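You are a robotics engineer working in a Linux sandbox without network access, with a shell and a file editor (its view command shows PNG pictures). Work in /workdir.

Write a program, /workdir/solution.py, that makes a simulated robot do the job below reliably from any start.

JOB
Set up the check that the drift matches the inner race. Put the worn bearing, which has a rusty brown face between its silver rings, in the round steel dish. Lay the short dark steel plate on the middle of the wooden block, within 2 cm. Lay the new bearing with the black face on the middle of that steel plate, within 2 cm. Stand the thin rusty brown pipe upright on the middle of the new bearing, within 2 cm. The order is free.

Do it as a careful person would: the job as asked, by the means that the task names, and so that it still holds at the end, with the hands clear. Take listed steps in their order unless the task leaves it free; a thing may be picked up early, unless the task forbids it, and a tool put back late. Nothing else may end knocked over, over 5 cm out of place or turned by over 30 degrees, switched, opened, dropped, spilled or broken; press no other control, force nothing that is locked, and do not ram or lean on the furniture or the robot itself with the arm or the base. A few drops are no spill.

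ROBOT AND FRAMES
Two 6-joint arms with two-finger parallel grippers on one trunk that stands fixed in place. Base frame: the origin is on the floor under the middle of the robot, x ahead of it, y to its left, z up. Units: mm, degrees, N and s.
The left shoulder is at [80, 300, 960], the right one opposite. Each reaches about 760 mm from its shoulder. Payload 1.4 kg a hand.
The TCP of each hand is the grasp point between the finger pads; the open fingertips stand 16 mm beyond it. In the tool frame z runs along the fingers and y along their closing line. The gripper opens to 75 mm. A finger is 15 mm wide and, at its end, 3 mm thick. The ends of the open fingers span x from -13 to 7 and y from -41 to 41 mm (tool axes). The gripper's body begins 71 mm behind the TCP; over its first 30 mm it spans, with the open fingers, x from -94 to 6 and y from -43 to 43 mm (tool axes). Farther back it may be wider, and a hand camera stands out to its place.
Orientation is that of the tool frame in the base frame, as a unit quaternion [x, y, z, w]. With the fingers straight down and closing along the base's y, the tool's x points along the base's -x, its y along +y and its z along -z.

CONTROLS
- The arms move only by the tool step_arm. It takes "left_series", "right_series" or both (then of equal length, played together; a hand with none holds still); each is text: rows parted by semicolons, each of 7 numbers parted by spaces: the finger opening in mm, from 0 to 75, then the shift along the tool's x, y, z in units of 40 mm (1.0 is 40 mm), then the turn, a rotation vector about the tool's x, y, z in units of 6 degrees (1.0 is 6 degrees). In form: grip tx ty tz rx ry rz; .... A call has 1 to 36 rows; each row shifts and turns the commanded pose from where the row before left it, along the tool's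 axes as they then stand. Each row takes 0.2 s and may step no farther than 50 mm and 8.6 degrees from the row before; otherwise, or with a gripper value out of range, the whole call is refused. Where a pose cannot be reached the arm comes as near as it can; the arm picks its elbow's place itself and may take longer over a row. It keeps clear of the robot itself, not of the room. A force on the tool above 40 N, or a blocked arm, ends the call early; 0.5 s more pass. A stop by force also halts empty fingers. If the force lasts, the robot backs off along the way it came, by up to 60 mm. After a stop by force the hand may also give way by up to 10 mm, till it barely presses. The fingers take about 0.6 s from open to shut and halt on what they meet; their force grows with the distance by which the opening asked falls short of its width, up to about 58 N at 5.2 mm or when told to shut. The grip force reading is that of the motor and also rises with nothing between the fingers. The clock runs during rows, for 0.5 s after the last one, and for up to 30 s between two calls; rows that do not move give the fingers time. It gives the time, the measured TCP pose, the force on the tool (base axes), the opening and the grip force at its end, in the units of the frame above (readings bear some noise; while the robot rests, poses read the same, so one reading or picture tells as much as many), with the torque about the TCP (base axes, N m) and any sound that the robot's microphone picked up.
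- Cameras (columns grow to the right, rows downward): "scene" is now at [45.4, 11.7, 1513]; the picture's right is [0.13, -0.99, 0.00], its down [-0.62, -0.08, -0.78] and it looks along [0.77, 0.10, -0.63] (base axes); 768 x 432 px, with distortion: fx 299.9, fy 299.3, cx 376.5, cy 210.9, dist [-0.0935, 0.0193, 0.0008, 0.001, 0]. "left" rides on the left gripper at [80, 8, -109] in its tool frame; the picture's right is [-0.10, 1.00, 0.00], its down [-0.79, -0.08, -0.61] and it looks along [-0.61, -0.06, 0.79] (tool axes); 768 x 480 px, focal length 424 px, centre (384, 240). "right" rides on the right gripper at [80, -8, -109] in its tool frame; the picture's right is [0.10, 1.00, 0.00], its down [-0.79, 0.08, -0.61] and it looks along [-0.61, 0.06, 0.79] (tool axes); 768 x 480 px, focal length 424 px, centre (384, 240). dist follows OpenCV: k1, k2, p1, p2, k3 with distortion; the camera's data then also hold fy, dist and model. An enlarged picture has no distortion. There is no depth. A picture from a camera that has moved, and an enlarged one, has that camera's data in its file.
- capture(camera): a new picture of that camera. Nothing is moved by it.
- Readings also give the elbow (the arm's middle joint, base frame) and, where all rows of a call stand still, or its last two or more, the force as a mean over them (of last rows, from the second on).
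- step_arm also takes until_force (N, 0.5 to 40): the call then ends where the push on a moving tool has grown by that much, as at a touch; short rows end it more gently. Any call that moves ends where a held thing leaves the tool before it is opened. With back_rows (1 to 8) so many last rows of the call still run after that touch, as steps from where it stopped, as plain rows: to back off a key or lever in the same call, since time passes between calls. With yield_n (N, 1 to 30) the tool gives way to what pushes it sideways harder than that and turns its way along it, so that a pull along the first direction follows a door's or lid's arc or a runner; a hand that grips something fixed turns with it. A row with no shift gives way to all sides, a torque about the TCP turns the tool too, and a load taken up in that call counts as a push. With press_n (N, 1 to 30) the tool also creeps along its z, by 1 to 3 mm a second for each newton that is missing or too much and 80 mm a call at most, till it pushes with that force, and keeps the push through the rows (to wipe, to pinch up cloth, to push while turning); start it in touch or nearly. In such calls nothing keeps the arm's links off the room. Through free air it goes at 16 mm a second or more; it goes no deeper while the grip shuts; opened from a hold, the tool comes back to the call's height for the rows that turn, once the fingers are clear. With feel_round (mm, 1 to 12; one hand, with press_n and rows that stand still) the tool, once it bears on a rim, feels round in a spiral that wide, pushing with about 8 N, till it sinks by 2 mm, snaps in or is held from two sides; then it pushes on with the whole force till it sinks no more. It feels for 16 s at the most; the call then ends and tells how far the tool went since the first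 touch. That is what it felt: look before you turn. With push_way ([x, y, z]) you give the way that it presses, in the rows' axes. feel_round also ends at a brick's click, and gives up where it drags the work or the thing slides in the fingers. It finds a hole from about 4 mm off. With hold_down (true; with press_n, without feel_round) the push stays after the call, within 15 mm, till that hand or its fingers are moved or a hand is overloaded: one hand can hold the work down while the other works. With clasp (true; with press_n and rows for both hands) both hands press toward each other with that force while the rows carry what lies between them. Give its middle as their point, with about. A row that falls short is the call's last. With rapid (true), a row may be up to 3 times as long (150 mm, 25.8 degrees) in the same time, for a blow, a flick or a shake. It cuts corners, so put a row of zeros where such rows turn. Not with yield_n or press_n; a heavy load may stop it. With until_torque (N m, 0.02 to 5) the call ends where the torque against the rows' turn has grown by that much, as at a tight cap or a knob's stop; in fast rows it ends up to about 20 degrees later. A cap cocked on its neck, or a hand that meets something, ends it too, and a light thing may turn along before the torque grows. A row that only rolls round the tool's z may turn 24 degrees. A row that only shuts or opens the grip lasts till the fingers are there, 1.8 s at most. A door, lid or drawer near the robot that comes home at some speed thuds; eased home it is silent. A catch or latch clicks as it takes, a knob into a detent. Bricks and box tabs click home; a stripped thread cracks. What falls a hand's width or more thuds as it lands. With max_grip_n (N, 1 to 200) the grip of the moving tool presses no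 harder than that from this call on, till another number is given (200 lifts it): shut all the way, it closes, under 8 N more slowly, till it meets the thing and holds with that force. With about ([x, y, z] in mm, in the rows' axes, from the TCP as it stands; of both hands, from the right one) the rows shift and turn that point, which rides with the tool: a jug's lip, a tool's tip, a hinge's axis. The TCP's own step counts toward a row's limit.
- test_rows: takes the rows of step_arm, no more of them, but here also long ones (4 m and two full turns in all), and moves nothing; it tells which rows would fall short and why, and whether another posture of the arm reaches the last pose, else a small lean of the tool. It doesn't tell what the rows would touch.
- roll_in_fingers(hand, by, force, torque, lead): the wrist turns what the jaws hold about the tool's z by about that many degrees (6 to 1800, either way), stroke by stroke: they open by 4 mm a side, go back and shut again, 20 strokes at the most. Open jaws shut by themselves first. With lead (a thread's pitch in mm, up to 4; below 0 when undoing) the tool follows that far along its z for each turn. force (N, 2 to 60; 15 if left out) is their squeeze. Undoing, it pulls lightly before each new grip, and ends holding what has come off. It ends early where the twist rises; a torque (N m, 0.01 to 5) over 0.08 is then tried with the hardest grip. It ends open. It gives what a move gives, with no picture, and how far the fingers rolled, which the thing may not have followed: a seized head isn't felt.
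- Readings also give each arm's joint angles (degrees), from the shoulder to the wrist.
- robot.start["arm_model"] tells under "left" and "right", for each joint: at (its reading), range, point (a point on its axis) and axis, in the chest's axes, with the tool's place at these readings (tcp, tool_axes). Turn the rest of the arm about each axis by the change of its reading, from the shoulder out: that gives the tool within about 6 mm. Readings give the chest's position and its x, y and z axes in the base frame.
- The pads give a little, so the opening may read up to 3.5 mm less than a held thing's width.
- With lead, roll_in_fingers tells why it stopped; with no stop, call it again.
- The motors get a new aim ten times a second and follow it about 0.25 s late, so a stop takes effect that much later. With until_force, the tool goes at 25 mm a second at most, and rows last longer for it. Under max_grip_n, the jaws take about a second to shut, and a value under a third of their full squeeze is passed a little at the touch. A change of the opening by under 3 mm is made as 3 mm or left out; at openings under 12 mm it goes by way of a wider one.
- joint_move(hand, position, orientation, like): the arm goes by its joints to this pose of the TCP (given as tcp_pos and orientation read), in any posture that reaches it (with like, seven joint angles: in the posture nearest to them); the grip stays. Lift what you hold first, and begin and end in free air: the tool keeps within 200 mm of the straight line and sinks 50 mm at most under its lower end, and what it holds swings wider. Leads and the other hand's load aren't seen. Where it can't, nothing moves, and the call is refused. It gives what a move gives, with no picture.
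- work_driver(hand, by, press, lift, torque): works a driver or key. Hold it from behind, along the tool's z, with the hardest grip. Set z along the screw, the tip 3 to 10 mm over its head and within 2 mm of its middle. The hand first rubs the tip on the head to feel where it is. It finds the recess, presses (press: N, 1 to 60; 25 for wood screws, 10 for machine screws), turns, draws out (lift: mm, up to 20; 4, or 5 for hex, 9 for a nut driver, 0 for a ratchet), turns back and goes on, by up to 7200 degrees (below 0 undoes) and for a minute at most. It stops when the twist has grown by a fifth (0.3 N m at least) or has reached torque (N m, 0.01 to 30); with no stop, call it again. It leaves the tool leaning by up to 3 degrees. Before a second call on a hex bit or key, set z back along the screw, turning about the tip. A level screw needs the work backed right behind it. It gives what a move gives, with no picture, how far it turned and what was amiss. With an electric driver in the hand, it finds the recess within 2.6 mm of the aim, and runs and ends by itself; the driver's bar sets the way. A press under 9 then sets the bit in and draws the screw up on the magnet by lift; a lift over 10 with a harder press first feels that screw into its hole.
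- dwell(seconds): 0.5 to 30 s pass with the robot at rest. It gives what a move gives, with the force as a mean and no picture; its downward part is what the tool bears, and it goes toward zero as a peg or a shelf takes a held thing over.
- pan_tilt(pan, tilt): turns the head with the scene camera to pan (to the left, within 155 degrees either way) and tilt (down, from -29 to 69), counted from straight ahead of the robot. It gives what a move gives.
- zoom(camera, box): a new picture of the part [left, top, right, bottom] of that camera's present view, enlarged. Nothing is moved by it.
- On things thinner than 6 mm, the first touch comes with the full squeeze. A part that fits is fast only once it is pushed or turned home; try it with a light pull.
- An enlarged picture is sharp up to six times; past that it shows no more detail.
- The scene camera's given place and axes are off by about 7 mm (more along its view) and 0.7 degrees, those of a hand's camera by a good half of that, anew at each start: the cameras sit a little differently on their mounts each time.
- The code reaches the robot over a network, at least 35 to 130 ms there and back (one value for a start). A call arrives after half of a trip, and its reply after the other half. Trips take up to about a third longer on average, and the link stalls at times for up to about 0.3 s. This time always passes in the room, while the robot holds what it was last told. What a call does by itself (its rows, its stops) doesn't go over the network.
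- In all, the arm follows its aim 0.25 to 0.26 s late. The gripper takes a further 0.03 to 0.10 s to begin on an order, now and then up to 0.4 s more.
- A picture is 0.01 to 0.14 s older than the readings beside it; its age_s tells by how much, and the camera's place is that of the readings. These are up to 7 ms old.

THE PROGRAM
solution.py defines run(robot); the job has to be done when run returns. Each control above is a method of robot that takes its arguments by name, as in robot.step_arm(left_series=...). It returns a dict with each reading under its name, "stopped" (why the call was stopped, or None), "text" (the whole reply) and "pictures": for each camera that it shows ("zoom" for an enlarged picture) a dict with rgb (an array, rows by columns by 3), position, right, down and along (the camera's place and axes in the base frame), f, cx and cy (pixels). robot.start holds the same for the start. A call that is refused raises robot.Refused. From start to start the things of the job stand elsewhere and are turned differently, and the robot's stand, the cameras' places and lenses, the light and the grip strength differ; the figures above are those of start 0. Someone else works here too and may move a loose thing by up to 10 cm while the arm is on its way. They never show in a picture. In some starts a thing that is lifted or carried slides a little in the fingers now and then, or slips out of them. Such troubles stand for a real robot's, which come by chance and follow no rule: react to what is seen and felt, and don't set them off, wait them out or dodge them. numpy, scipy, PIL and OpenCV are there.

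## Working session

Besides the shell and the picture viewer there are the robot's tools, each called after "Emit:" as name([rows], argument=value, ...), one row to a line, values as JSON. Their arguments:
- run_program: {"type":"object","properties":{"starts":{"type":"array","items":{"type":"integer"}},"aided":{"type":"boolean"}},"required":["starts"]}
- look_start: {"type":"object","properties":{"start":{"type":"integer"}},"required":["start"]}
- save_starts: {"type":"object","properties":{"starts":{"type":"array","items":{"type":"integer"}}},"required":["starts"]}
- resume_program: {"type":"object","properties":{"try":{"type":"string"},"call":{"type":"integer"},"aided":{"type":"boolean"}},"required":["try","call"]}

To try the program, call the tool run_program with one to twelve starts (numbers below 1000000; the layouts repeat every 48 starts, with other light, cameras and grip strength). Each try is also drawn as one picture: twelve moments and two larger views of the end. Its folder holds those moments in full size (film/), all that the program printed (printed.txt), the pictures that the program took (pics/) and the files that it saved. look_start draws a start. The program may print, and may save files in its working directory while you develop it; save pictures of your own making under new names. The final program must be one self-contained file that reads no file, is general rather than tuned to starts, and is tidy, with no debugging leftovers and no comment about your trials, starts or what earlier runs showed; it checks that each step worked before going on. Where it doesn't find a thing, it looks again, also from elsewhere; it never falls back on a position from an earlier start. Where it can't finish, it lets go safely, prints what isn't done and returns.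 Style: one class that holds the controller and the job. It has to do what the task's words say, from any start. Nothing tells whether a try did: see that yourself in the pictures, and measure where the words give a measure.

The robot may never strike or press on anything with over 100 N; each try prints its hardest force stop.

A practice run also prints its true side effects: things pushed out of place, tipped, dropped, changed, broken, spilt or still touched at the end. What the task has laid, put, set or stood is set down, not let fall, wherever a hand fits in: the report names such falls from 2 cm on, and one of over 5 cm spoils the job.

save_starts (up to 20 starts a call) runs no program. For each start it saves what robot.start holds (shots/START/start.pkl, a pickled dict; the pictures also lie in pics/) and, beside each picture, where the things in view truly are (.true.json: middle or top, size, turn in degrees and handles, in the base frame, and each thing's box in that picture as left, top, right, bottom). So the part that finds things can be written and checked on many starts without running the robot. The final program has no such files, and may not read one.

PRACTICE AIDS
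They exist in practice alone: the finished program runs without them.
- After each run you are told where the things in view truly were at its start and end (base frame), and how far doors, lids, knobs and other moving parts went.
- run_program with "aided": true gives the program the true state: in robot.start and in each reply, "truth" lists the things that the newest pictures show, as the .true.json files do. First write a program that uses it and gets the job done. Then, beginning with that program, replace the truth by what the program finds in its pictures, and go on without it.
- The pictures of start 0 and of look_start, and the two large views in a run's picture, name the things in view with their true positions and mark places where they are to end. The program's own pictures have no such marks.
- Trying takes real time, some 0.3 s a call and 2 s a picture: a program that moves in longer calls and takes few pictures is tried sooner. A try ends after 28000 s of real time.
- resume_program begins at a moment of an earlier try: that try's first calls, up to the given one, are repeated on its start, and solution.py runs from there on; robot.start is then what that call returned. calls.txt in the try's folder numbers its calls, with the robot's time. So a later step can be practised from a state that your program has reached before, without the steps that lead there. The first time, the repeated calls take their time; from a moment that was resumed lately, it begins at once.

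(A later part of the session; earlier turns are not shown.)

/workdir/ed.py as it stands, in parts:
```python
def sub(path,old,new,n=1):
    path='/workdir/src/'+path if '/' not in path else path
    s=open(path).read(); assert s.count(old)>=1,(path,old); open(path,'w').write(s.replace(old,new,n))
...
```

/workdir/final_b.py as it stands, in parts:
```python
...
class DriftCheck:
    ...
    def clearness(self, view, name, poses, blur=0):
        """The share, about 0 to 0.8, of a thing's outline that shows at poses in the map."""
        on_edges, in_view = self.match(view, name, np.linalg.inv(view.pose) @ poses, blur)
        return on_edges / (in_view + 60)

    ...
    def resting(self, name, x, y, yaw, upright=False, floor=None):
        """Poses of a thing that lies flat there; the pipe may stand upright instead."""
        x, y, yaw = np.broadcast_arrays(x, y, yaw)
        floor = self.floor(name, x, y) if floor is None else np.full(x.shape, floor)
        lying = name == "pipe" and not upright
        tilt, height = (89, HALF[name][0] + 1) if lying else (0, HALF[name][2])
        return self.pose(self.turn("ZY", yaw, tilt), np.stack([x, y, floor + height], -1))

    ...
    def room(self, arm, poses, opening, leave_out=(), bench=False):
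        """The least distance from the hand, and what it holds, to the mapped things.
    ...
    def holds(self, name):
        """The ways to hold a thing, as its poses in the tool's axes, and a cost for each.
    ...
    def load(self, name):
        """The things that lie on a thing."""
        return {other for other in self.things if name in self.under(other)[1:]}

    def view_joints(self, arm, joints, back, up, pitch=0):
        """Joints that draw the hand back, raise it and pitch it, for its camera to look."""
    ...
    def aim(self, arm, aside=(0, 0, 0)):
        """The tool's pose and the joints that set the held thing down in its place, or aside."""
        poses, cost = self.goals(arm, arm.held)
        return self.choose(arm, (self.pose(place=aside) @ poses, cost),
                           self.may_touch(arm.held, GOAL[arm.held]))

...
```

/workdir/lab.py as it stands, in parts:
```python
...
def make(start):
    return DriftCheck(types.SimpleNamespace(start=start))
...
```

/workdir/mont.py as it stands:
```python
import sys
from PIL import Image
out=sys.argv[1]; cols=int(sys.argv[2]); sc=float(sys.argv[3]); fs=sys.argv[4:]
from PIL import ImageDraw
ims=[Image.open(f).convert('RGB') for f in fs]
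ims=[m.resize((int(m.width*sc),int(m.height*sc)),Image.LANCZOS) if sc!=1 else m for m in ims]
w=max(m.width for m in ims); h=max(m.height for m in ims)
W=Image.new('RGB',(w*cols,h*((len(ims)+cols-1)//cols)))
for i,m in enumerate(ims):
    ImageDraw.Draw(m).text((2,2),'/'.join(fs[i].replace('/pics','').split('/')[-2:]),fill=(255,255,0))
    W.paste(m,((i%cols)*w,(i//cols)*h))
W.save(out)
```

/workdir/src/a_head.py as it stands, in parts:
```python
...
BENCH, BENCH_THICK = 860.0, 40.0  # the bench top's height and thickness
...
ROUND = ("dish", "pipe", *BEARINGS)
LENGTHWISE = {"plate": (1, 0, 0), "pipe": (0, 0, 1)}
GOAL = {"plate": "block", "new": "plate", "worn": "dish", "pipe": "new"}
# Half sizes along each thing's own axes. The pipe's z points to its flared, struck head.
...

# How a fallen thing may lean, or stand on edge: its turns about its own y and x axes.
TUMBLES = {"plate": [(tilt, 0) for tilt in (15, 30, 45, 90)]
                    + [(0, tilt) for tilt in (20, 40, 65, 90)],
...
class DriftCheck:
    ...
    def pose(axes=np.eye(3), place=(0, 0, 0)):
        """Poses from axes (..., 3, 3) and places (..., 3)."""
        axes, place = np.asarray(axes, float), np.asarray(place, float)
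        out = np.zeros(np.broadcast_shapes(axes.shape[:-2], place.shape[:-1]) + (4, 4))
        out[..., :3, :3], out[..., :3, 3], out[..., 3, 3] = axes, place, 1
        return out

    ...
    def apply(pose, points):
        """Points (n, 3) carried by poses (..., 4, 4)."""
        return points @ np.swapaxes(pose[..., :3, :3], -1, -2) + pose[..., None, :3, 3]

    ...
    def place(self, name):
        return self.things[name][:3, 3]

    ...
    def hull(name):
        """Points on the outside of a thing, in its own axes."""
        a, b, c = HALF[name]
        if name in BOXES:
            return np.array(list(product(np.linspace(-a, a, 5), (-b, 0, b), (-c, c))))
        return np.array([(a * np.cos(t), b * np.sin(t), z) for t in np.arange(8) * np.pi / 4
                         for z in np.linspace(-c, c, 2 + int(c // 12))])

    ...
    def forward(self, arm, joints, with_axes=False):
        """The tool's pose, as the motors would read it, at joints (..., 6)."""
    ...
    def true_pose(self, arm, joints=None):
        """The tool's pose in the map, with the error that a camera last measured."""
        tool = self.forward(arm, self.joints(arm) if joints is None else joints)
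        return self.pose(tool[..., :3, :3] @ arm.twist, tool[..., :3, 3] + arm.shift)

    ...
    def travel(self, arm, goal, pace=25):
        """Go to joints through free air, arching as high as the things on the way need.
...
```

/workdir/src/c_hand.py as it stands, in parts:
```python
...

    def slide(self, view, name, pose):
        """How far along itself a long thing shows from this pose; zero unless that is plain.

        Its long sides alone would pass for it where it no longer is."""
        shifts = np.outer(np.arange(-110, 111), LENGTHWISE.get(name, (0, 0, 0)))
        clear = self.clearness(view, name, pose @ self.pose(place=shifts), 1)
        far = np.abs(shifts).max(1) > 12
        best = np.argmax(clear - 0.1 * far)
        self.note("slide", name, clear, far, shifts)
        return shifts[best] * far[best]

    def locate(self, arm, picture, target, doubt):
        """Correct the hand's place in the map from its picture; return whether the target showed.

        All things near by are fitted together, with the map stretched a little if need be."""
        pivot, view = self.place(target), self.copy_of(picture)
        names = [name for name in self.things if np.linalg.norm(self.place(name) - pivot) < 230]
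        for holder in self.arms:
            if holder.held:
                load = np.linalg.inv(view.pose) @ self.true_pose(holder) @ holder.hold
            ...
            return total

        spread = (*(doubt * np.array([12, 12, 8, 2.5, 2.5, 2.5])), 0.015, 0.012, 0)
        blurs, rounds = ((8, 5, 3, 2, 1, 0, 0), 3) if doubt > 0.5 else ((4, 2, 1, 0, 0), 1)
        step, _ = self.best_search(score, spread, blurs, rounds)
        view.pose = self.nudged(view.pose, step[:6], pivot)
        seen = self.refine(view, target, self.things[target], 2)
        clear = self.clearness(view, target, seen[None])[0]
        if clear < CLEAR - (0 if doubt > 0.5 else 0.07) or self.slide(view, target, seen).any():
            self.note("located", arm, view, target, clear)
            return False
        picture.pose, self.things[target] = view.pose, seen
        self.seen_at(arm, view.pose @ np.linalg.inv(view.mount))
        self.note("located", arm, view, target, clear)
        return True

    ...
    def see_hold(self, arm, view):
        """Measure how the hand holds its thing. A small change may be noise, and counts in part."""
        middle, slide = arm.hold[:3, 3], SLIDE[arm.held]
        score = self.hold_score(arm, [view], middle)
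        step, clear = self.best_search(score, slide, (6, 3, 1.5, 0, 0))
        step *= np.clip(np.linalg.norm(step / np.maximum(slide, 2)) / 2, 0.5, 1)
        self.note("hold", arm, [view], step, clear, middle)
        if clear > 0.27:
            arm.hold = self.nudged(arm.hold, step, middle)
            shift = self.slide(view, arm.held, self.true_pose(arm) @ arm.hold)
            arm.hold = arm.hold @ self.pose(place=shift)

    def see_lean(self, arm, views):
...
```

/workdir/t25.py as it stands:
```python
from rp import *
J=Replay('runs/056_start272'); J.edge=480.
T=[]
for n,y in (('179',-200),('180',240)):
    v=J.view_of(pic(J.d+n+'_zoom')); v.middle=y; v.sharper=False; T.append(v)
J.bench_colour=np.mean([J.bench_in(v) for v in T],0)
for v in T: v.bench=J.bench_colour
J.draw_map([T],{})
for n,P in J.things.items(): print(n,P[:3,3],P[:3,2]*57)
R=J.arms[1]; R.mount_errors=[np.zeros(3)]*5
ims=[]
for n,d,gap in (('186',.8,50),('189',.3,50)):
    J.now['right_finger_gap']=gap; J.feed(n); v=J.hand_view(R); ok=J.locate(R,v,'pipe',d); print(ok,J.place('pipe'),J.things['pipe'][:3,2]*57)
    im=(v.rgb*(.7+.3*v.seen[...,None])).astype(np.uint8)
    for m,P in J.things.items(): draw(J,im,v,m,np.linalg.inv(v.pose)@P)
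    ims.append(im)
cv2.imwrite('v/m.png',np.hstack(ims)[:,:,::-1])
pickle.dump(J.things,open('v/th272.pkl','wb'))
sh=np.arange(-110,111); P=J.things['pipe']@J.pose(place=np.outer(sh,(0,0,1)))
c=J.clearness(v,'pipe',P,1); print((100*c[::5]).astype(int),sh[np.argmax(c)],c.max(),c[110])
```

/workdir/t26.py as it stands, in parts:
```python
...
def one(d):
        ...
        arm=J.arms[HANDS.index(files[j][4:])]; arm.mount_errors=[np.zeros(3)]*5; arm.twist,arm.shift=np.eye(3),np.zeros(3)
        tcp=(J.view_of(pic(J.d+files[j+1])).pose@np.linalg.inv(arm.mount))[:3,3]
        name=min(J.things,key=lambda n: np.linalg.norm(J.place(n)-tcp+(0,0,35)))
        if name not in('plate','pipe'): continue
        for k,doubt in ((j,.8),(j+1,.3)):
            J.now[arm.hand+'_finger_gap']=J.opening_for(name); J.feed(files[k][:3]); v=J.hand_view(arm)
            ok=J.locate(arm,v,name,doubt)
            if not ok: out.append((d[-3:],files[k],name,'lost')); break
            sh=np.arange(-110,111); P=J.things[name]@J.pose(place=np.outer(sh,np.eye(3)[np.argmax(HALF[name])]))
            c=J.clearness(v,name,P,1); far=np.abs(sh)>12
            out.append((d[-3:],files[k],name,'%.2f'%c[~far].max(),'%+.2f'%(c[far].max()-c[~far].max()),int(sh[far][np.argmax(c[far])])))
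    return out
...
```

Emit:
run_program(starts=[272,281,282,283,284,285,286,287,288], aided=false)

```text
start 272: the program ran to its end; ended at 492 s after 230 calls; force stops 0; side effects: none; picture: runs/058_start272/film.png
truly, at the start (base frame, mm): worn bearing middle [631.0, -21.0, 866.0], turned 138.0 degrees; dish top [615.0, 164.0, 874.0], turned 33.0 degrees; short press plate middle [497.0, -42.0, 866.0], turned -90.0 degrees; hardwood block top [620.0, -124.0, 898.0], turned -90.0 degrees; new bearing middle [570.0, -4.0, 866.0], turned -90.0 degrees; steel drift pipe middle [524.0, -226.0, 872.0], turned -85.0 degrees; steel parts dish middle [615.0, 164.0, 881.0], turned 33.0 degrees; hardwood block middle [620.0, -124.0, 879.0], turned -90.0 degrees; new bearing inner race middle [570.0, -4.0, 866.0], turned to 0.0 degrees (shut 0.0, open 360.0); worn bearing inner race middle [631.0, -21.0, 866.0], turned to 0.0 degrees (shut 0.0, open 360.0); long nut driver middle [748.0, 437.0, 871.0], turned -90.0 degrees
truly, at the end (base frame, mm): worn bearing middle [614.0, 166.0, 880.0], turned 158.0 degrees; dish top [615.0, 164.0, 874.0], turned 33.0 degrees; short press plate middle [621.0, -124.0, 904.0], turned -131.0 degrees; hardwood block top [620.0, -124.0, 898.0], turned -90.0 degrees; new bearing middle [619.0, -125.0, 916.0], turned -101.0 degrees; steel drift pipe middle [619.0, -125.0, 990.0], turned 19.0 degrees; long nut driver middle [748.0, 437.0, 871.0], turned -90.0 degrees; housing screw middle [715.0, -690.0, 864.0], turned -10.0 degrees; worn bearing inner race middle [614.0, 166.0, 880.0], turned to 0.0 degrees (shut 0.0, open 360.0); steel parts dish middle [615.0, 164.0, 881.0], turned 33.0 degrees
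truly, parts that move: new bearing inner race turns from 0 (shut) to 360 (open) degrees: 0 at the start, 0 to 0.1 on the way, 0.1 at the end; worn bearing inner race turns from 0 (shut) to 360 (open) degrees: 0 at the start, 0 to 0 on the way, 0 at the end; repair kit box lid turns from 0 (shut) to 150 (open) degrees: -0 at the start, -0 to -0 on the way, -0 at the end; shaft seal box lid turns from 0 (shut) to 150 (open) degrees: -0 at the start, -0 to -0 on the way, -0 at the end; front puller jaw turns from -6 (shut) to 28 (open) degrees: -0.3 at the start, -0.3 to -0.3 on the way, -0.3 at the end; upper puller jaw turns from -6 (shut) to 28 (open) degrees: 21 at the start, 21 to 21 on the way, 21 at the end; puller spindle slides from -60 (shut) to 2 (open) mm: 0 at the start, 0 to 0 on the way, 0 at the end
Looking again: the right arm was stopped: stopped in row 1 (right hand): the held thing left the tool; the commanded pose is now the measured one.
Looking again: the plate isn't seen where it was.

start 281: the program ran to its end; ended at 718 s after 301 calls; force stops 0; side effects: drift pipe was dropped, not set down; picture: runs/058_start281/film.png
truly, at the start (base frame, mm): worn bearing middle [702.0, -68.0, 866.0], turned 61.0 degrees; dish top [652.0, 190.0, 874.0], turned 72.0 degrees; short press plate middle [572.0, -197.0, 866.0], turned -90.0 degrees; hardwood block top [670.0, -173.0, 898.0], turned -90.0 degrees; new bearing middle [607.0, -60.0, 866.0], turned 171.0 degrees; steel drift pipe middle [574.0, -276.0, 872.0], turned -85.0 degrees; steel parts dish middle [652.0, 190.0, 881.0], turned 72.0 degrees; hardwood block middle [670.0, -173.0, 879.0], turned -90.0 degrees; new bearing inner race middle [607.0, -60.0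, 866.0], turned to 0.0 degrees (shut 0.0, open 360.0); worn bearing inner race middle [702.0, -68.0, 866.0], turned to 0.0 degrees (shut 0.0, open 360.0); long nut driver middle [798.0, 387.0, 871.0], turned -90.0 degrees
truly, at the end (base frame, mm): worn bearing middle [652.0, 191.0, 880.0], turned 94.0 degrees; dish top [652.0, 190.0, 874.0], turned 72.0 degrees; short press plate middle [678.0, -170.0, 904.0], turned -168.0 degrees; hardwood block top [670.0, -173.0, 898.0], turned -90.0 degrees; new bearing middle [680.0, -171.0, 916.0], turned 162.0 degrees; steel drift pipe middle [627.0, -870.0, 873.0], turned 70.0 degrees; worn bearing inner race middle [652.0, 191.0, 880.0], turned to -6.6 degrees (shut 0.0, open 360.0); steel parts dish middle [652.0, 190.0, 881.0], turned 72.0 degrees
truly, parts that move: new bearing inner race turns from 0 (shut) to 360 (open) degrees: 0 at the start, 0 to 0 on the way, -0 at the end; worn bearing inner race turns from 0 (shut) to 360 (open) degrees: 0 at the start, -6.6 to 0 on the way, -6.6 at the end; front puller jaw turns from -6 (shut) to 28 (open) degrees: -0.3 at the start, -0.3 to -0.3 on the way, -0.3 at the end; upper puller jaw turns from -6 (shut) to 28 (open) degrees: 21 at the start, 21 to 21 on the way, 21 at the end; puller spindle slides from -60 (shut) to 2 (open) mm: 0 at the start, 0 to 0 on the way, 0 at the end
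Looking again: the right arm was stopped: stopped in row 28 (right hand): the held thing left the tool; the commanded pose is now the measured one.
Not done: the pipe isn't seen in its place on the new.

start 282: the program ran to its end; ended at 398 s after 202 calls; force stops 0; side effects: none; picture: runs/058_start282/film.png
truly, at the start (base frame, mm): worn bearing middle [632.0, 89.0, 866.0], turned 34.0 degrees; dish top [601.0, 235.0, 874.0], turned -179.0 degrees; short press plate middle [509.0, -55.0, 866.0], turned -90.0 degrees; hardwood block top [620.0, -46.0, 898.0], turned -90.0 degrees; new bearing middle [561.0, 90.0, 866.0], turned 9.0 degrees; steel drift pipe middle [524.0, -176.0, 872.0], turned -85.0 degrees; steel parts dish middle [601.0, 235.0, 881.0], turned -179.0 degrees; new bearing inner race middle [561.0, 90.0, 866.0], turned to 0.0 degrees (shut 0.0, open 360.0); worn bearing inner race middle [632.0, 89.0, 866.0], turned to 0.0 degrees (shut 0.0, open 360.0); hardwood block middle [620.0, -46.0, 879.0], turned -90.0 degrees
truly, at the end (base frame, mm): worn bearing middle [606.0, 235.0, 880.0], turned 44.0 degrees; dish top [601.0, 235.0, 874.0], turned -179.0 degrees; short press plate middle [619.0, -47.0, 904.0], turned -149.0 degrees; hardwood block top [620.0, -46.0, 898.0], turned -90.0 degrees; new bearing middle [620.0, -46.0, 916.0], turned -12.0 degrees; steel drift pipe middle [620.0, -47.0, 990.0], turned 49.0 degrees; steel parts dish middle [601.0, 235.0, 881.0], turned -179.0 degrees; worn bearing inner race middle [606.0, 235.0, 880.0], turned to -0.0 degrees (shut 0.0, open 360.0); long nut driver middle [748.0, 487.0, 871.0], turned -90.0 degrees; housing screw middle [715.0, -640.0, 864.0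], turned -10.0 degrees; housing screw middle [723.0, -675.0, 864.0], turned -1.0 degrees
truly, parts that move: new bearing inner race turns from 0 (shut) to 360 (open) degrees: 0 at the start, -0.7 to 0 on the way, -0.7 at the end; worn bearing inner race turns from 0 (shut) to 360 (open) degrees: 0 at the start, 0 to 0 on the way, -0 at the end; repair kit box lid turns from 0 (shut) to 150 (open) degrees: -0 at the start, -0 to -0 on the way, -0 at the end; shaft seal box lid turns from 0 (shut) to 150 (open) degrees: -0 at the start, -0 to -0 on the way, -0 at the end; front puller jaw turns from -6 (shut) to 28 (open) degrees: -0.3 at the start, -0.3 to -0.3 on the way, -0.3 at the end

start 283: the program ran to its end; ended at 458 s after 245 calls; force stops 0; side effects: none; picture: runs/058_start283/film.png
truly, at the start (base frame, mm): worn bearing middle [644.0, 216.0, 866.0], turned 57.0 degrees; short press plate middle [507.0, -31.0, 866.0], turned -90.0 degrees; hardwood block top [620.0, 77.0, 898.0], turned -90.0 degrees; new bearing middle [562.0, 199.0, 866.0], turned -115.0 degrees; steel drift pipe middle [524.0, -176.0, 872.0], turned -85.0 degrees; steel parts dish middle [581.0, 341.0, 881.0], turned -177.0 degrees; new bearing inner race middle [562.0, 199.0, 866.0], turned to 0.0 degrees (shut 0.0, open 360.0); worn bearing inner race middle [644.0, 216.0, 866.0], turned to 0.0 degrees (shut 0.0, open 360.0); hardwood block middle [620.0, 77.0, 879.0], turned -90.0 degrees
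truly, at the end (base frame, mm): worn bearing middle [585.0, 342.0, 880.0], turned 59.0 degrees; dish top [581.0, 341.0, 874.0], turned -177.0 degrees; short press plate middle [621.0, 75.0, 904.0], turned -51.0 degrees; hardwood block top [620.0, 77.0, 898.0], turned -90.0 degrees; new bearing middle [622.0, 75.0, 916.0], turned -126.0 degrees; steel drift pipe middle [621.0, 76.0, 990.0], turned 42.0 degrees; worn bearing inner race middle [585.0, 342.0, 880.0], turned to 0.0 degrees (shut 0.0, open 360.0); steel parts dish middle [581.0, 341.0, 881.0], turned -177.0 degrees; housing screw middle [715.0, -640.0, 864.0], turned -10.0 degrees; long nut driver middle [748.0, 487.0, 871.0], turned -90.0 degrees; housing screw middle [723.0, -675.0, 864.0], turned -1.0 degrees; housing screw middle [715.0, -710.0, 864.0], turned 8.0 degrees
truly, parts that move: new bearing inner race turns from 0 (shut) to 360 (open) degrees: 0 at the start, -1.7 to 1.2 on the way, -1.7 at the end; worn bearing inner race turns from 0 (shut) to 360 (open) degrees: 0 at the start, 0 to 0 on the way, 0 at the end; repair kit box lid turns from 0 (shut) to 150 (open) degrees: -0 at the start, -0 to -0 on the way, -0 at the end; shaft seal box lid turns from 0 (shut) to 150 (open) degrees: -0 at the start, -0 to -0 on the way, -0 at the end; front puller jaw turns from -6 (shut) to 28 (open) degrees: -0.3 at the start, -0.3 to -0.3 on the way, -0.3 at the end; upper puller jaw turns from -6 (shut) to 28 (open) degrees: 21 at the start, 21 to 21 on the way, 21 at the end; puller spindle slides from -60 (shut) to 2 (open) mm: 0 at the start, 0 to 0 on the way, 0 at the end
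Looking again: the plate isn't seen where it was.

start 284: the program ran to its end; ended at 400 s after 204 calls; force stops 0; side effects: none; picture: runs/058_start284/film.png
truly, at the start (base frame, mm): worn bearing middle [635.0, 52.0, 866.0], turned -46.0 degrees; dish top [589.0, 256.0, 874.0], turned 62.0 degrees; short press plate middle [524.0, -92.0, 866.0], turned -90.0 degrees; hardwood block top [620.0, -75.0, 898.0], turned -90.0 degrees; new bearing middle [550.0, 46.0, 866.0], turned -76.0 degrees; steel drift pipe middle [524.0, -326.0, 872.0], turned -85.0 degrees; steel parts dish middle [589.0, 256.0, 881.0], turned 62.0 degrees; new bearing inner race middle [550.0, 46.0, 866.0], turned to 0.0 degrees (shut 0.0, open 360.0); hardwood block middle [620.0, -75.0, 879.0], turned -90.0 degrees; worn bearing inner race middle [635.0, 52.0, 866.0], turned to 0.0 degrees (shut 0.0, open 360.0); long nut driver middle [748.0, 337.0, 871.0], turned -90.0 degrees
truly, at the end (base frame, mm): worn bearing middle [598.0, 254.0, 880.0], turned -25.0 degrees; dish top [589.0, 256.0, 874.0], turned 62.0 degrees; short press plate middle [619.0, -76.0, 904.0], turned -159.0 degrees; hardwood block top [620.0, -75.0, 898.0], turned -90.0 degrees; new bearing middle [618.0, -78.0, 916.0], turned -88.0 degrees; steel drift pipe middle [619.0, -76.0, 990.0], turned 35.0 degrees; steel parts dish middle [589.0, 256.0, 881.0], turned 62.0 degrees; worn bearing inner race middle [598.0, 254.0, 880.0], turned to -0.0 degrees (shut 0.0, open 360.0); long nut driver middle [748.0, 337.0, 871.0], turned -90.0 degrees
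truly, parts that move: new bearing inner race turns from 0 (shut) to 360 (open) degrees: 0 at the start, -0.2 to 0 on the way, -0.2 at the end; worn bearing inner race turns from 0 (shut) to 360 (open) degrees: 0 at the start, 0 to 0 on the way, -0 at the end; repair kit box lid turns from 0 (shut) to 150 (open) degrees: -0 at the start, -0 to -0 on the way, -0 at the end; front puller jaw turns from -6 (shut) to 28 (open) degrees: -0.3 at the start, -0.3 to -0.3 on the way, -0.3 at the end; upper puller jaw turns from -6 (shut) to 28 (open) degrees: 21 at the start, 21 to 21 on the way, 21 at the end; puller spindle slides from -60 (shut) to 2 (open) mm: 0 at the start, 0 to 0 on the way, 0 at the end

start 285: the program ran to its end; ended at 420 s after 217 calls; force stops 0; side effects: none; picture: runs/058_start285/film.png
truly, at the start (base frame, mm): worn bearing middle [641.0, 94.0, 866.0], turned -59.0 degrees; dish top [609.0, 338.0, 874.0], turned -24.0 degrees; short press plate middle [513.0, 82.0, 866.0], turned -90.0 degrees; hardwood block top [620.0, -32.0, 898.0], turned -90.0 degrees; new bearing middle [571.0, 95.0, 866.0], turned 165.0 degrees; steel drift pipe middle [524.0, -276.0, 872.0], turned -85.0 degrees; steel parts dish middle [609.0, 338.0, 881.0], turned -24.0 degrees; new bearing inner race middle [571.0, 95.0, 866.0], turned to 0.0 degrees (shut 0.0, open 360.0); worn bearing inner race middle [641.0, 94.0, 866.0], turned to 0.0 degrees (shut 0.0, open 360.0); hardwood block middle [620.0, -32.0, 879.0], turned -90.0 degrees; long nut driver middle [748.0, 387.0, 871.0], turned -90.0 degrees
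truly, at the end (base frame, mm): worn bearing middle [613.0, 339.0, 880.0], turned -39.0 degrees; dish top [609.0, 338.0, 874.0], turned -24.0 degrees; short press plate middle [621.0, -38.0, 904.0], turned -29.0 degrees; hardwood block top [620.0, -32.0, 898.0], turned -90.0 degrees; new bearing middle [623.0, -40.0, 916.0], turned 156.0 degrees; steel drift pipe middle [622.0, -40.0, 990.0], turned 54.0 degrees; worn bearing inner race middle [613.0, 339.0, 880.0], turned to 0.0 degrees (shut 0.0, open 360.0); steel parts dish middle [609.0, 338.0, 881.0], turned -24.0 degrees; long nut driver middle [748.0, 387.0, 871.0], turned -90.0 degrees
truly, parts that move: new bearing inner race turns from 0 (shut) to 360 (open) degrees: 0 at the start, 0 to 0.3 on the way, 0.1 at the end; worn bearing inner race turns from 0 (shut) to 360 (open) degrees: 0 at the start, 0 to 0 on the way, 0 at the end; shaft seal box lid turns from 0 (shut) to 150 (open) degrees: -0 at the start, -0 to -0 on the way, -0 at the end; repair kit box lid turns from 0 (shut) to 150 (open) degrees: -0 at the start, -0 to -0 on the way, -0 at the end; bearing box lid turns from 0 (shut) to 150 (open) degrees: -0 at the start, -0 to -0 on the way, -0 at the end; front puller jaw turns from -6 (shut) to 28 (open) degrees: -0.3 at the start, -0.3 to -0.3 on the way, -0.3 at the end
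Looking again: the plate isn't seen where it was.

start 286: the program ran to its end; ended at 517 s after 247 calls; force stops 0; side effects: none; picture: runs/058_start286/film.png
truly, at the start (base frame, mm): worn bearing middle [691.0, 4.0, 866.0], turned -52.0 degrees; dish top [644.0, 252.0, 874.0], turned -39.0 degrees; short press plate middle [547.0, -134.0, 866.0], turned -90.0 degrees; hardwood block top [670.0, -123.0, 898.0], turned -90.0 degrees; new bearing middle [606.0, 13.0, 866.0], turned 131.0 degrees; steel drift pipe middle [574.0, -226.0, 872.0], turned -85.0 degrees; steel parts dish middle [644.0, 252.0, 881.0], turned -39.0 degrees; hardwood block middle [670.0, -123.0, 879.0], turned -90.0 degrees; new bearing inner race middle [606.0, 13.0, 866.0], turned to 0.0 degrees (shut 0.0, open 360.0); worn bearing inner race middle [691.0, 4.0, 866.0], turned to 0.0 degrees (shut 0.0, open 360.0); long nut driver middle [798.0, 437.0, 871.0], turned -90.0 degrees
truly, at the end (base frame, mm): worn bearing middle [656.0, 249.0, 880.0], turned -34.0 degrees; dish top [644.0, 252.0, 874.0], turned -39.0 degrees; short press plate middle [671.0, -124.0, 904.0], turned -159.0 degrees; hardwood block top [670.0, -123.0, 898.0], turned -90.0 degrees; new bearing middle [673.0, -127.0, 916.0], turned 120.0 degrees; steel drift pipe middle [674.0, -126.0, 990.0], turned 29.0 degrees; steel parts dish middle [644.0, 252.0, 881.0], turned -39.0 degrees; worn bearing inner race middle [656.0, 249.0, 880.0], turned to 0.5 degrees (shut 0.0, open 360.0)
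truly, parts that move: new bearing inner race turns from 0 (shut) to 360 (open) degrees: 0 at the start, -0.5 to 0 on the way, -0.3 at the end; worn bearing inner race turns from 0 (shut) to 360 (open) degrees: 0 at the start, 0 to 0.5 on the way, 0.5 at the end; front puller jaw turns from -6 (shut) to 28 (open) degrees: -0.3 at the start, -0.3 to -0.3 on the way, -0.3 at the end; upper puller jaw turns from -6 (shut) to 28 (open) degrees: 21 at the start, 21 to 21 on the way, 21 at the end; puller spindle slides from -60 (shut) to 2 (open) mm: 0 at the start, 0 to 0 on the way, 0 at the end

start 287: the program ran to its end; ended at 410 s after 213 calls; force stops 0; side effects: none; picture: runs/058_start287/film.png
truly, at the start (base frame, mm): worn bearing middle [638.0, -44.0, 866.0], turned -135.0 degrees; dish top [571.0, 93.0, 874.0], turned 1.0 degrees; short press plate middle [524.0, -137.0, 866.0], turned -90.0 degrees; hardwood block top [620.0, -172.0, 898.0], turned -90.0 degrees; new bearing middle [570.0, -52.0, 866.0], turned -90.0 degrees; steel drift pipe middle [524.0, -276.0, 872.0], turned -85.0 degrees; hardwood block middle [620.0, -172.0, 879.0], turned -90.0 degrees; steel parts dish middle [571.0, 93.0, 881.0], turned 1.0 degrees; new bearing inner race middle [570.0, -52.0, 866.0], turned to 0.0 degrees (shut 0.0, open 360.0); worn bearing inner race middle [638.0, -44.0, 866.0], turned to 0.0 degrees (shut 0.0, open 360.0); long nut driver middle [748.0, 387.0, 871.0], turned -90.0 degrees
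truly, at the end (base frame, mm): worn bearing middle [568.0, 90.0, 880.0], turned -114.0 degrees; dish top [571.0, 93.0, 874.0], turned 1.0 degrees; short press plate middle [625.0, -171.0, 904.0], turned -169.0 degrees; hardwood block top [620.0, -172.0, 898.0], turned -90.0 degrees; new bearing middle [628.0, -175.0, 916.0], turned -111.0 degrees; steel drift pipe middle [629.0, -174.0, 990.0], turned 54.0 degrees; long nut driver middle [748.0, 387.0, 871.0], turned -90.0 degrees; new bearing inner race middle [628.0, -175.0, 916.0], turned to -1.3 degrees (shut 0.0, open 360.0)
truly, parts that move: new bearing inner race turns from 0 (shut) to 360 (open) degrees: 0 at the start, -1.3 to 0 on the way, -1.3 at the end; worn bearing inner race turns from 0 (shut) to 360 (open) degrees: 0 at the start, 0 to 0 on the way, 0 at the end

start 288: the program ran to its end; ended at 388 s after 187 calls; force stops 0; side effects: none; picture: runs/058_start288/film.png
truly, at the start (base frame, mm): worn bearing middle [656.0, 27.0, 866.0], turned -128.0 degrees; dish top [609.0, 263.0, 874.0], turned 113.0 degrees; short press plate middle [514.0, 19.0, 866.0], turned -90.0 degrees; hardwood block top [620.0, -84.0, 898.0], turned -90.0 degrees; new bearing middle [595.0, 30.0, 866.0], turned -179.0 degrees; steel drift pipe middle [524.0, -226.0, 872.0], turned -85.0 degrees; steel parts dish middle [609.0, 263.0, 881.0], turned 113.0 degrees; hardwood block middle [620.0, -84.0, 879.0], turned -90.0 degrees; new bearing inner race middle [595.0, 30.0, 866.0], turned to 0.0 degrees (shut 0.0, open 360.0); worn bearing inner race middle [656.0, 27.0, 866.0], turned to 0.0 degrees (shut 0.0, open 360.0); long nut driver middle [748.0, 437.0, 871.0], turned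 -90.0 degrees
truly, at the end (base frame, mm): worn bearing middle [606.0, 268.0, 880.0], turned -108.0 degrees; dish top [609.0, 263.0, 874.0], turned 113.0 degrees; short press plate middle [624.0, -81.0, 904.0], turned -159.0 degrees; hardwood block top [620.0, -84.0, 898.0], turned -90.0 degrees; new bearing middle [625.0, -81.0, 916.0], turned -170.0 degrees; steel drift pipe middle [625.0, -81.0, 990.0], turned 29.0 degrees; worn bearing inner race middle [606.0, 268.0, 880.0], turned to 0.0 degrees (shut 0.0, open 360.0); steel parts dish middle [609.0, 263.0, 881.0], turned 113.0 degrees; long nut driver middle [748.0, 437.0, 871.0], turned -90.0 degrees; housing screw middle [715.0, -690.0, 864.0], turned -10.0 degrees
truly, parts that move: new bearing inner race turns from 0 (shut) to 360 (open) degrees: 0 at the start, -0.5 to 0.4 on the way, -0.2 at the end; worn bearing inner race turns from 0 (shut) to 360 (open) degrees: 0 at the start, 0 to 0 on the way, 0 at the end; front puller jaw turns from -6 (shut) to 28 (open) degrees: -0.3 at the start, -0.3 to -0.3 on the way, -0.3 at the end
```

```bash
cd /workdir && grep " slide " runs/058_start*/log.txt | sed 's/runs.058_start//; s/.log.txt//' | awk '{print $1,$2,$(NF-3),$(NF-4),$(NF-2),$(NF-1),$NF}' | sort -k6 -g -r | head -14; grep -c " slide " runs/058_start*/log.txt | tr '\n' ' '; echo; grep -n "MOVE pipe" -A60 runs/058_start281/log.txt | grep -v "touch\|slide" | cut -c1-190 | head -50
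```

```text
286: 46 held plate 0.36 +0.11 42
288:130 266.8 held pipe 0.61 -0.00 20
287:148 283.4 held pipe 0.84 -0.01 17
272:173 372.5 held pipe 0.81 -0.01 18
283:157 306.1 held pipe 0.76 -0.02 33
281: 24 free plate 0.80 -0.02 -85
285:155 300.5 held pipe 0.74 -0.03 24
282:140 274.3 held pipe 0.86 -0.03 42
287: 65 free plate 0.86 -0.04 -85
286:175 376.3 free pipe 0.82 -0.05 16
285:140 283.7 free pipe 0.83 -0.05 16
283:143 290.4 free pipe 0.84 -0.05 23
286:171 369.1 free pipe 0.84 -0.06 42
284:129 260.5 free pipe 0.81 -0.06 18
runs/058_start272/log.txt:16 runs/058_start281/log.txt:11 runs/058_start282/log.txt:12 runs/058_start283/log.txt:13 runs/058_start284/log.txt:12 runs/058_start285/log.txt:13 runs/058_start286/log.txt:17 runs/058_start287/log.txt:12 runs/058_start288/log.txt:12 
94:228 513.4 MOVE pipe right 23 ('via', array([ 568.4, -300. ]), np.float64(110.0))
96-230 525.0   located pipe 0.58 tw [-0.9  2.2 -0.2] sh [-16.5   6.5  -1. ] q [  2  12 108  12  89   0]
98-235 531.6   located pipe 0.43 tw [-0.9  2.5 -0.3] sh [-17.    6.1  -2.8] q [  3  24 105   0  90  -1]
102-243 541.0   closing err [-0.   0.7 -3.2] [0.3 0.6 0.3] F [-10.9, -1.4, 6.7] q [  3  28 105   1  89  -1]
103-247 545.9   hold pipe 0.54 step [ 3.2 -1.3  3.   1.2  4.7  1.1] at [ 0.6 -1.3 11.5] gap 23.7 
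105-250 555.1   hover err [ 1.3 -3.  17.6] [-0.3 -2.3  0.8] F [-11.5, -4.0, -2.1] q [ 12  51  57  58 141  75]
108-253 559.5   released thing [ 569.7 -304.9  874.1] z [-20.3  53.6  -0.4] F [-4.2, -1.7, -0.2]
109-260 567.0 survey edge 523.4007355459826 block 0.71 [ 659 -165  879] dish 0.57 [649 201 881] plate 0.75 [ 667 -163  904] new 0.63 [ 667 -166  916] worn 0.55 [651 202 880] pipe 0.60 [ 567 
110:260 567.0 MOVE pipe right 8 goal
112-263 582.9   located pipe 0.59 tw [ 1.5 -1.3  1. ] sh [-19.6   3.9  -3.4] q [   4   57   35   77  116 -109]
114-265 587.1   located pipe 0.62 tw [ 0.9 -0.4  0.6] sh [-16.2   4.6  -2.1] q [   9   58   43   72  116 -103]
117-273 596.9   closing err [ 0.7 -0.7  0.9] [-1.3  0.4 -0.3] F [0.1, 1.2, 6.0] q [  11   59   50   67  121 -101]
118-277 602.1   hold pipe 0.59 step [-0.3  0.3  3.8 -0.1 -0.2 -0. ] at [-27.    0.3  -5. ] gap 23.5 
120-278 608.3 PRINT Looking again: the right arm was stopped: stopped in row 28 (right hand): the held thing left the tool; the commanded pose is now the measured one.
121-287 616.7 survey edge 523.4007355459826 block 0.72 [ 659 -165  879] dish 0.57 [649 201 881] plate 0.73 [ 667 -163  904] new 0.65 [ 669 -164  916] worn 0.55 [651 202 880] pipe 0.21 MISSIN
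122-289 655.5   located worn 0.62 tw [-0.8  5.1 -0.1] sh [-10.   11.8   7.3] q [-6  7 67 70 92  2]
123-291 660.4   located block 0.63 tw [-0.9  4.4 -0.5] sh [-17.2  20.8  -3. ] q [27 31 39 77 90  1]
124-294 670.5   located block 0.57 tw [-0.8  1.5 -0.6] sh [-20.3   6.4   4.6] q [-9 16 56 77 91  0]
125-296 675.8   located block 0.53 tw [-0.   1.6 -0.3] sh [-15.7   7.5   2.7] q [25 40 21 88 90 -1]
126-301 683.0 survey edge 523.4007355459826 block 0.72 [ 659 -165  879] dish 0.57 [649 201 881] plate 0.73 [ 667 -163  904] new 0.65 [ 669 -164  916] worn 0.55 [651 202 880] pipe 0.15 MISSIN
127-301 683.0 PRINT Not done: the pipe isn't seen in its place on the new.
128-301 683.0 end real 1083
```

```bash
cd /workdir && sed -n 14,32p runs/058_start286/log.txt | cut -c1-170; python3 mont.py v/m.png 3 0.6 runs/058_start286/d04[0-9]_hold0_plate.jpg runs/058_start281/d265_loc_pipe.jpg runs/058_start281/d277_hold0_pipe.jpg runs/058_start281/d287_survey0.jpg; echo; for f in runs/0[345]*/log.txt; do grep -B3 "held thing left" $f | grep "hold \|PRINT" | awk -v f=$f '/hold /{n=$4} /PRINT/{match($0,/row [0-9]+/); print n, substr($0,RSTART,RLENGTH)}'; done | sort | uniq -c | sort -k2,2 -k4,4n | tr '\n' ';'
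```

```text
 34  85.8   closing err [-1.3  2.3 -1. ] [ 1.5  1.1 -0.2] F [2.1, -1.6, 6.3] q [  8  58  48  69  42 -79]
 39  92.4   hold plate 0.71 step [-0.9  0.2 -0.1  0.1  0.9 -0.3] at [ 3.5  0.2 11.5] gap 37.5 
 39  92.4   slide plate held 0.81 -0.39 61
 41  97.2   located block 0.69 tw [ 1.2 -2.7 -0. ] sh [-16.2  -7.3   8.1] q [ 11  37  68  30  73 -11]
 41  97.2   hold plate 0.75 step [-0.5  0.1  0.1 -0.1  0.5 -0. ] at [ 3.1  0.3 11.6] gap 37.5 
 41  97.2   slide plate held 0.97 -0.59 61
 46 105.6   located block 0.59 tw [ 1.  -1.3  0.4] sh [-15.3  -6.8   6.3] q [15 56 46 30 85 -3]
 46 105.6   hold plate 0.66 step [ 1.5 -0.2  1.3  0.2  0.3  0.1] at [ 4.6  0.1 12.9] gap 37.3 
 46 105.6   slide plate held 0.36 +0.11 42
 49 110.9   hover err [ 1.6 -1.  14.6] [ 0.3 -1.5 -0.1] F [-5.4, -1.9, -4.3] q [14 41 73 16 85 -4]
 50 112.7   touch asked 18 gone 12.0 above 2.6 thing [ 663.7 -129.7  906.7] z [-0.2  0.1] Fz -3.5
 51 113.7   touch asked 6 gone 1.1 above 1.5 thing [ 665.4 -129.3  905.6] z [-0.2  0.1] Fz -3.4
 52 115.6   released thing [ 664.3 -128.4  904.4] z [ 0.   0.2 57.3] F [0.8, 0.4, -0.2]
 58 123.9 survey edge 525.8429989368752 block 0.57 [ 663 -129  879] dish 0.52 [641 243 881] plate 0.67 [ 627 -143  904] new 0.72 [601   7 866] worn 0.62 [686  -3 866] pip
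 58 123.9 MOVE plate right 2 goal
 60 138.2   slide plate free 1.01 -0.23 -85
 60 138.2   located plate 0.71 tw [-0.2 -2.7  0.5] sh [-14.   -7.1   9.2] q [14 30 76 29 86 -5]
 64 146.4   slide plate free 0.91 -0.22 -85
 64 146.4   located plate 0.64 tw [-0.3 -2.9  0.3] sh [-14.2  -6.9   8.1] q [15 42 68 22 86 -5]

      2  row 4;      4  row 6;      1 new row 1;      1 new row 8;      1 pipe row 1;      1 pipe row 9;      1 pipe row 28;      1 pipe row 30;      1 plate row 1;      1 plate row 5;      3 plate row 6;      1 worn row 4;      2 worn row 6;      2 worn row 7;
```

View /workdir/v/m.png

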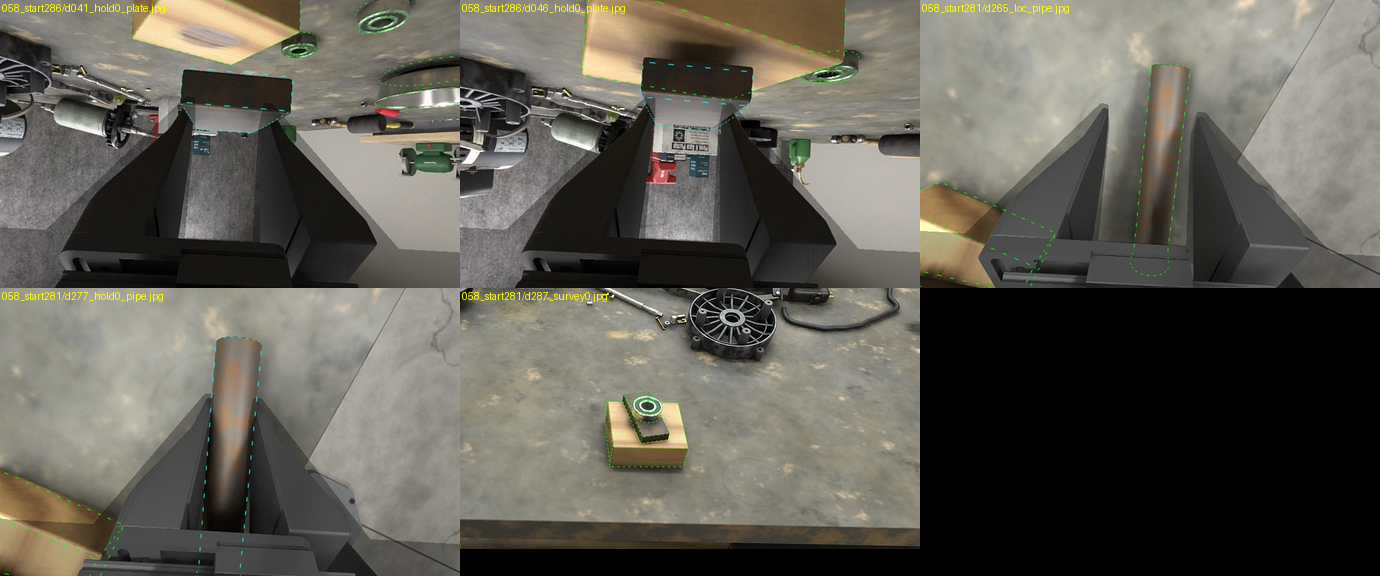

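```bash
cd /workdir && python3 - <<'E'
from ed import sub
sub('src/c_hand.py','''            shift = self.slide(view, arm.held, self.true_pose(arm) @ arm.hold)
            arm.hold = arm.hold @ self.pose(place=shift)
''','')
s=open('src/c_hand.py').read()
i=s.index('    def slide(self'); j=s.index('    def locate(self')
s=s[:i]+'''    def has_slid(self, view, name, pose):
        """Whether a long thing shows far more clearly some way along itself from this pose.

        Its long sides alone would pass for it where it no longer is."""
        shifts = np.outer(np.arange(-110, 111), LENGTHWISE.get(name, (0, 0, 0)))
        clear = self.clearness(view, name, pose @ self.pose(place=shifts), 1)
        near = np.abs(shifts).max(1) < 13
        return clear.max() > clear[near].max() + 0.15

'''+s[j:]
s=s.replace("or self.slide(view, target, seen).any():","or self.has_slid(view, target, seen):")
open('src/c_hand.py','w').write(s)
E
cat > t27.py <<'E'
from lab import *
import sys
st=pickle.load(open('shots/272/start.pkl','rb'))
def case(tag,q,block,new,yaw,at,lean,sh,edge):
    J=make(st); J.now=dict(st); R=J.arms[1]; J.edge=edge
    a=np.array(J.now['right_joint angles'],float); a[R.real]=q; J.now['right_joint angles']=a; R.shift=np.array(sh,float)
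    J.things['block']=J.resting('block',*map(float,block),90.); J.things['plate']=J.resting('plate',*map(float,new),yaw); J.things['new']=J.resting('new',*map(float,new),0.)
    tool=J.true_pose(R); H=J.holds('pipe')[0]; H=H[np.argmin(np.linalg.norm(H[:,:3,3]-at,axis=1))]
    R.held,R.hold,R.opening='pipe',H,0.
    def follow(arm,path,pace,**o):
        tools = J.forward(arm, path); steps = np.linalg.inv(tools[:-1]) @ tools[1:]
        effort = np.maximum(np.linalg.norm(steps[:, :3, 3], axis=1) / pace,np.degrees(Rotation.from_matrix(steps[:, :3, :3]).magnitude()) / 5)
        effort = np.r_[0, np.cumsum(effort + 1e-9)]; time = np.linspace(0, 1, 2 + int(1.3 * effort[-1]))
        share = 0.6 * time + 0.2 * (1 - np.cos(np.pi * time))
        path = np.transpose([np.interp(share * effort[-1], effort, joint) for joint in path.T])
        T=J.true_pose(arm,path); P=T@H; room=J.room(arm,T,0)
        print(tag,len(path)-1,'rows')
        for i in list(range(0,len(path),4))+[len(path)-1]:
            print(i,'mid',P[i,:3,3].round(),'up %.0f'%np.degrees(np.arcsin(P[i,2,2])),'low %.0f'%(J.apply(P[i],J.hull('pipe'))[:,2].min()-BENCH),'room %.0f'%room[i],'moved %.0f'%np.linalg.norm(P[i,:3,3]-P[0,:3,3]),path[i].round())
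    J.follow=follow
    J.travel(R,J.view_joints(R,J.aim(R)[1],90,25,43-np.degrees(np.arcsin(-H[2,2]))))
case('281',[11,54,50,67,121,-101],(659,-165),(667,-166),12.,(-27,0,-5),(-16,4.6,-2),523)
case('253',[-12,42.5,73,60,58,99],(617,-145),(618,-148),20.,(-27,0,-8),(2,-1,5),478)
E
python3 t27.py; grep -h -B2 -A3 "held thing left" runs/0[345]*/log.txt | grep -A3 "hold pipe" | cut -c1-260 | sed 's/block.*pipe/.. pipe/' | grep -v located
```

```text
143 274.3   hold pipe 0.62 step [ 2.4 -0.  -1.  -0.1  0.  -0.1] at [ 0.6 -0.   5.3] gap 23.6 
144 277.4 PRINT Looking again: the right arm was stopped: stopped in row 9 (right hand): the held thing left the tool; the commanded pose is now the measured one.
153 285.2 survey edge 481.893275553613 .. pipe 0.51 [ 517 -257  873]
153 285.2 MOVE pipe right 22 ('via', array([ 526.9, -250. ]), np.float64(110.0))
--
188 372.9   hold pipe 0.39 step [  8.9  -0.2  12.6  -0.8 -11.8  -1.6] at [ 7.3 -0.2 18.9] gap 16.5 
189 374.0 PRINT Looking again: the right arm was stopped: stopped in row 1 (right hand): the held thing left the tool; the commanded pose is now the measured one.
198 381.8 survey edge 477.99813357867095 .. pipe 0.57 [ 528 -232  873]
198 381.8 MOVE pipe right 21 ('via', array([ 523., -250.]), np.float64(-100.0))
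--
180 347.9   hold pipe 0.60 step [ 1.7  0.5 -0.5 -0.  -3.   0.1] at [-26.9   0.5  -7.9] gap 23.8 
181 355.0 PRINT Looking again: the right arm was stopped: stopped in row 30 (right hand): the held thing left the tool; the commanded pose is now the measured one.
190 362.9 survey edge 478.64263533590264 .. pipe 0.13 MISSING
--
277 602.1   hold pipe 0.59 step [-0.3  0.3  3.8 -0.1 -0.2 -0. ] at [-27.    0.3  -5. ] gap 23.5 
277 602.1   slide pipe held 0.77 -0.23 -34
278 608.3 PRINT Looking again: the right arm was stopped: stopped in row 28 (right hand): the held thing left the tool; the commanded pose is now the measured one.
287 616.7 survey edge 523.4007355459826 .. pipe 0.21 MISSINGTraceback (most recent call last):
  File "/workdir/t27.py", line 22, in <module>
    case('281',[11,54,50,67,121,-101],(659,-165),(667,-166),12.,(-27,0,-5),(-16,4.6,-2),523)
    ~~~~^^^^^^^^^^^^^^^^^^^^^^^^^^^^^^^^^^^^^^^^^^^^^^^^^^^^^^^^^^^^^^^^^^^^^^^^^^^^^^^^^^^^
TypeError: case() missing 1 required positional argument: 'edge'
```

```bash
cd /workdir && sed -i 's/yaw,at,lean,sh,edge/yaw,at,sh,edge/' t27.py && python3 t27.py
```

```text
281 32 rows
0 mid [ 574. -291.  912.] up -6 low 33 room 45 moved 0 [  11.   54.   50.   67.  121. -101.]
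4 mid [ 576. -284.  918.] up -3 low 42 room 44 moved 9 [ 11.  52.  52.  64. 119. -92.]
8 mid [ 579. -273.  925.] up 3 low 50 room 39 moved 23 [ 11.  49.  56.  59. 115. -81.]
12 mid [ 582. -260.  936.] up 14 low 49 room 44 moved 40 [ 11.  45.  59.  54. 111. -67.]
16 mid [ 584. -244.  949.] up 27 low 48 room 54 moved 61 [ 12.  41.  64.  48. 107. -51.]
20 mid [ 587. -226.  964.] up 42 low 50 room 54 moved 84 [ 12.  37.  68.  42. 102. -36.]
24 mid [ 588. -208.  981.] up 56 low 58 room 48 moved 109 [ 12.  33.  72.  36.  98. -21.]
28 mid [ 587. -192.  997.] up 67 low 71 room 49 moved 131 [12. 30. 76. 31. 95. -8.]
32 mid [ 586. -180. 1011.] up 73 low 83 room 58 moved 149 [12. 28. 78. 27. 92.  2.]
32 mid [ 586. -180. 1011.] up 73 low 83 room 58 moved 149 [12. 28. 78. 27. 92.  2.]
253 38 rows
0 mid [ 536. -300.  910.] up -1 low 37 room 44 moved 0 [-12.  42.  73.  60.  58.  99.]
4 mid [ 537. -290.  915.] up 1 low 42 room 34 moved 11 [-10.  41.  75.  57.  60.  92.]
8 mid [ 538. -277.  922.] up 5 low 44 room 29 moved 26 [-8. 38. 77. 54. 62. 82.]
12 mid [ 539. -263.  930.] up 11 low 45 room 35 moved 43 [-5. 35. 80. 50. 65. 71.]
16 mid [ 539. -247.  939.] up 21 low 45 room 43 moved 61 [-2. 32. 83. 45. 68. 59.]
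20 mid [ 540. -232.  951.] up 32 low 45 room 47 moved 80 [ 1. 28. 86. 40. 72. 46.]
24 mid [ 540. -217.  964.] up 45 low 48 room 51 moved 100 [ 4. 24. 89. 35. 75. 32.]
28 mid [ 540. -203.  979.] up 57 low 55 room 53 moved 119 [ 7. 21. 92. 30. 79. 20.]
32 mid [ 540. -191.  993.] up 68 low 66 room 53 moved 138 [10. 18. 94. 26. 82.  9.]
36 mid [ 539. -181. 1007.] up 76 low 78 room 55 moved 154 [12. 15. 97. 23. 84. -1.]
38 mid [ 538. -177. 1013.] up 78 low 84 room 56 moved 160 [13. 14. 98. 21. 85. -5.]
```

```bash
cd /workdir && python3 - <<'E'
from ed import sub
sub('src/a_head.py','''LENGTHWISE = {"plate": (1, 0, 0), "pipe": (0, 0, 1)}
''','')
sub('src/a_head.py','''
# How a fallen thing may lean''','''# How far a long thing can shift along itself while its sides still overlap their old place.
LENGTHWISE = {"plate": (64, 0, 0), "pipe": (0, 0, 100)}

# How a fallen thing may lean''')
sub('src/c_hand.py','np.outer(np.arange(-110, 111), LENGTHWISE','np.outer(np.linspace(-1, 1, 201), LENGTHWISE')
E
python3 t25.py | sed -n 7,10p; sh final.sh; awk 'length>100' solution.py; diff final_b.py solution.py
sed -i 's/sh=np.arange(-110,111); P=J.things\[name\]/sh=np.arange(-64,65) if name=="plate" else np.arange(-100,101); P=J.things[name]/' t26.py; OMP_NUM_THREADS=1 timeout 500 python3 t26.py 058 | cut -c1-60 | awk 'NR<5 || /pipe/' | head -9
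```

```text
   loc right pipe 0.59 [-0.3  2.9 -1.5] [-4.  13.1  5.3]
True [ 522.2 -198.6  873. ] [-28.7  49.3   1. ]
   loc right pipe 0.38 [-0.3  2.9 -1.5] [-4.  13.1  5.3]
False [ 522.2 -198.6  873. ] [-28.7  49.3   1. ]
1496 solution.py
36a37,38
> # How far a long thing can shift along itself while its sides still overlap their old place.
> LENGTHWISE = {"plate": (64, 0, 0), "pipe": (0, 0, 100)}
522a525,533
>     def has_slid(self, view, name, pose):
>         """Whether a long thing shows far more clearly some way along itself from this pose.
> 
>         Its long sides alone would pass for it where it no longer is."""
>         shifts = np.outer(np.linspace(-1, 1, 201), LENGTHWISE.get(name, (0, 0, 0)))
>         clear = self.clearness(view, name, pose @ self.pose(place=shifts), 1)
>         near = np.abs(shifts).max(1) < 13
>         return clear.max() > clear[near].max() + 0.15
> 
549c560
<         if clear < CLEAR - (0 if doubt > 0.5 else 0.07):
---
>         if clear < CLEAR - (0 if doubt > 0.5 else 0.07) or self.has_slid(view, target, seen):
plate 21
   283 072_left plate 0.74 -0.35 -17
   288 075_right plate 0.95 -0.36 -13
   283 088_left plate 0.94 -0.37 22
pipe 36
   283 172_right pipe 0.84 -0.05 23
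   285 168_right pipe 0.83 -0.05 16
   286 210_right pipe 0.82 -0.05 16
   282 154_right pipe 0.84 -0.06 22
```

```bash
cd /workdir && cp -r src src_v9 && cp solution.py cand_d.py && grep -c "self.note\|open(" solution.py
```

```text
0
```

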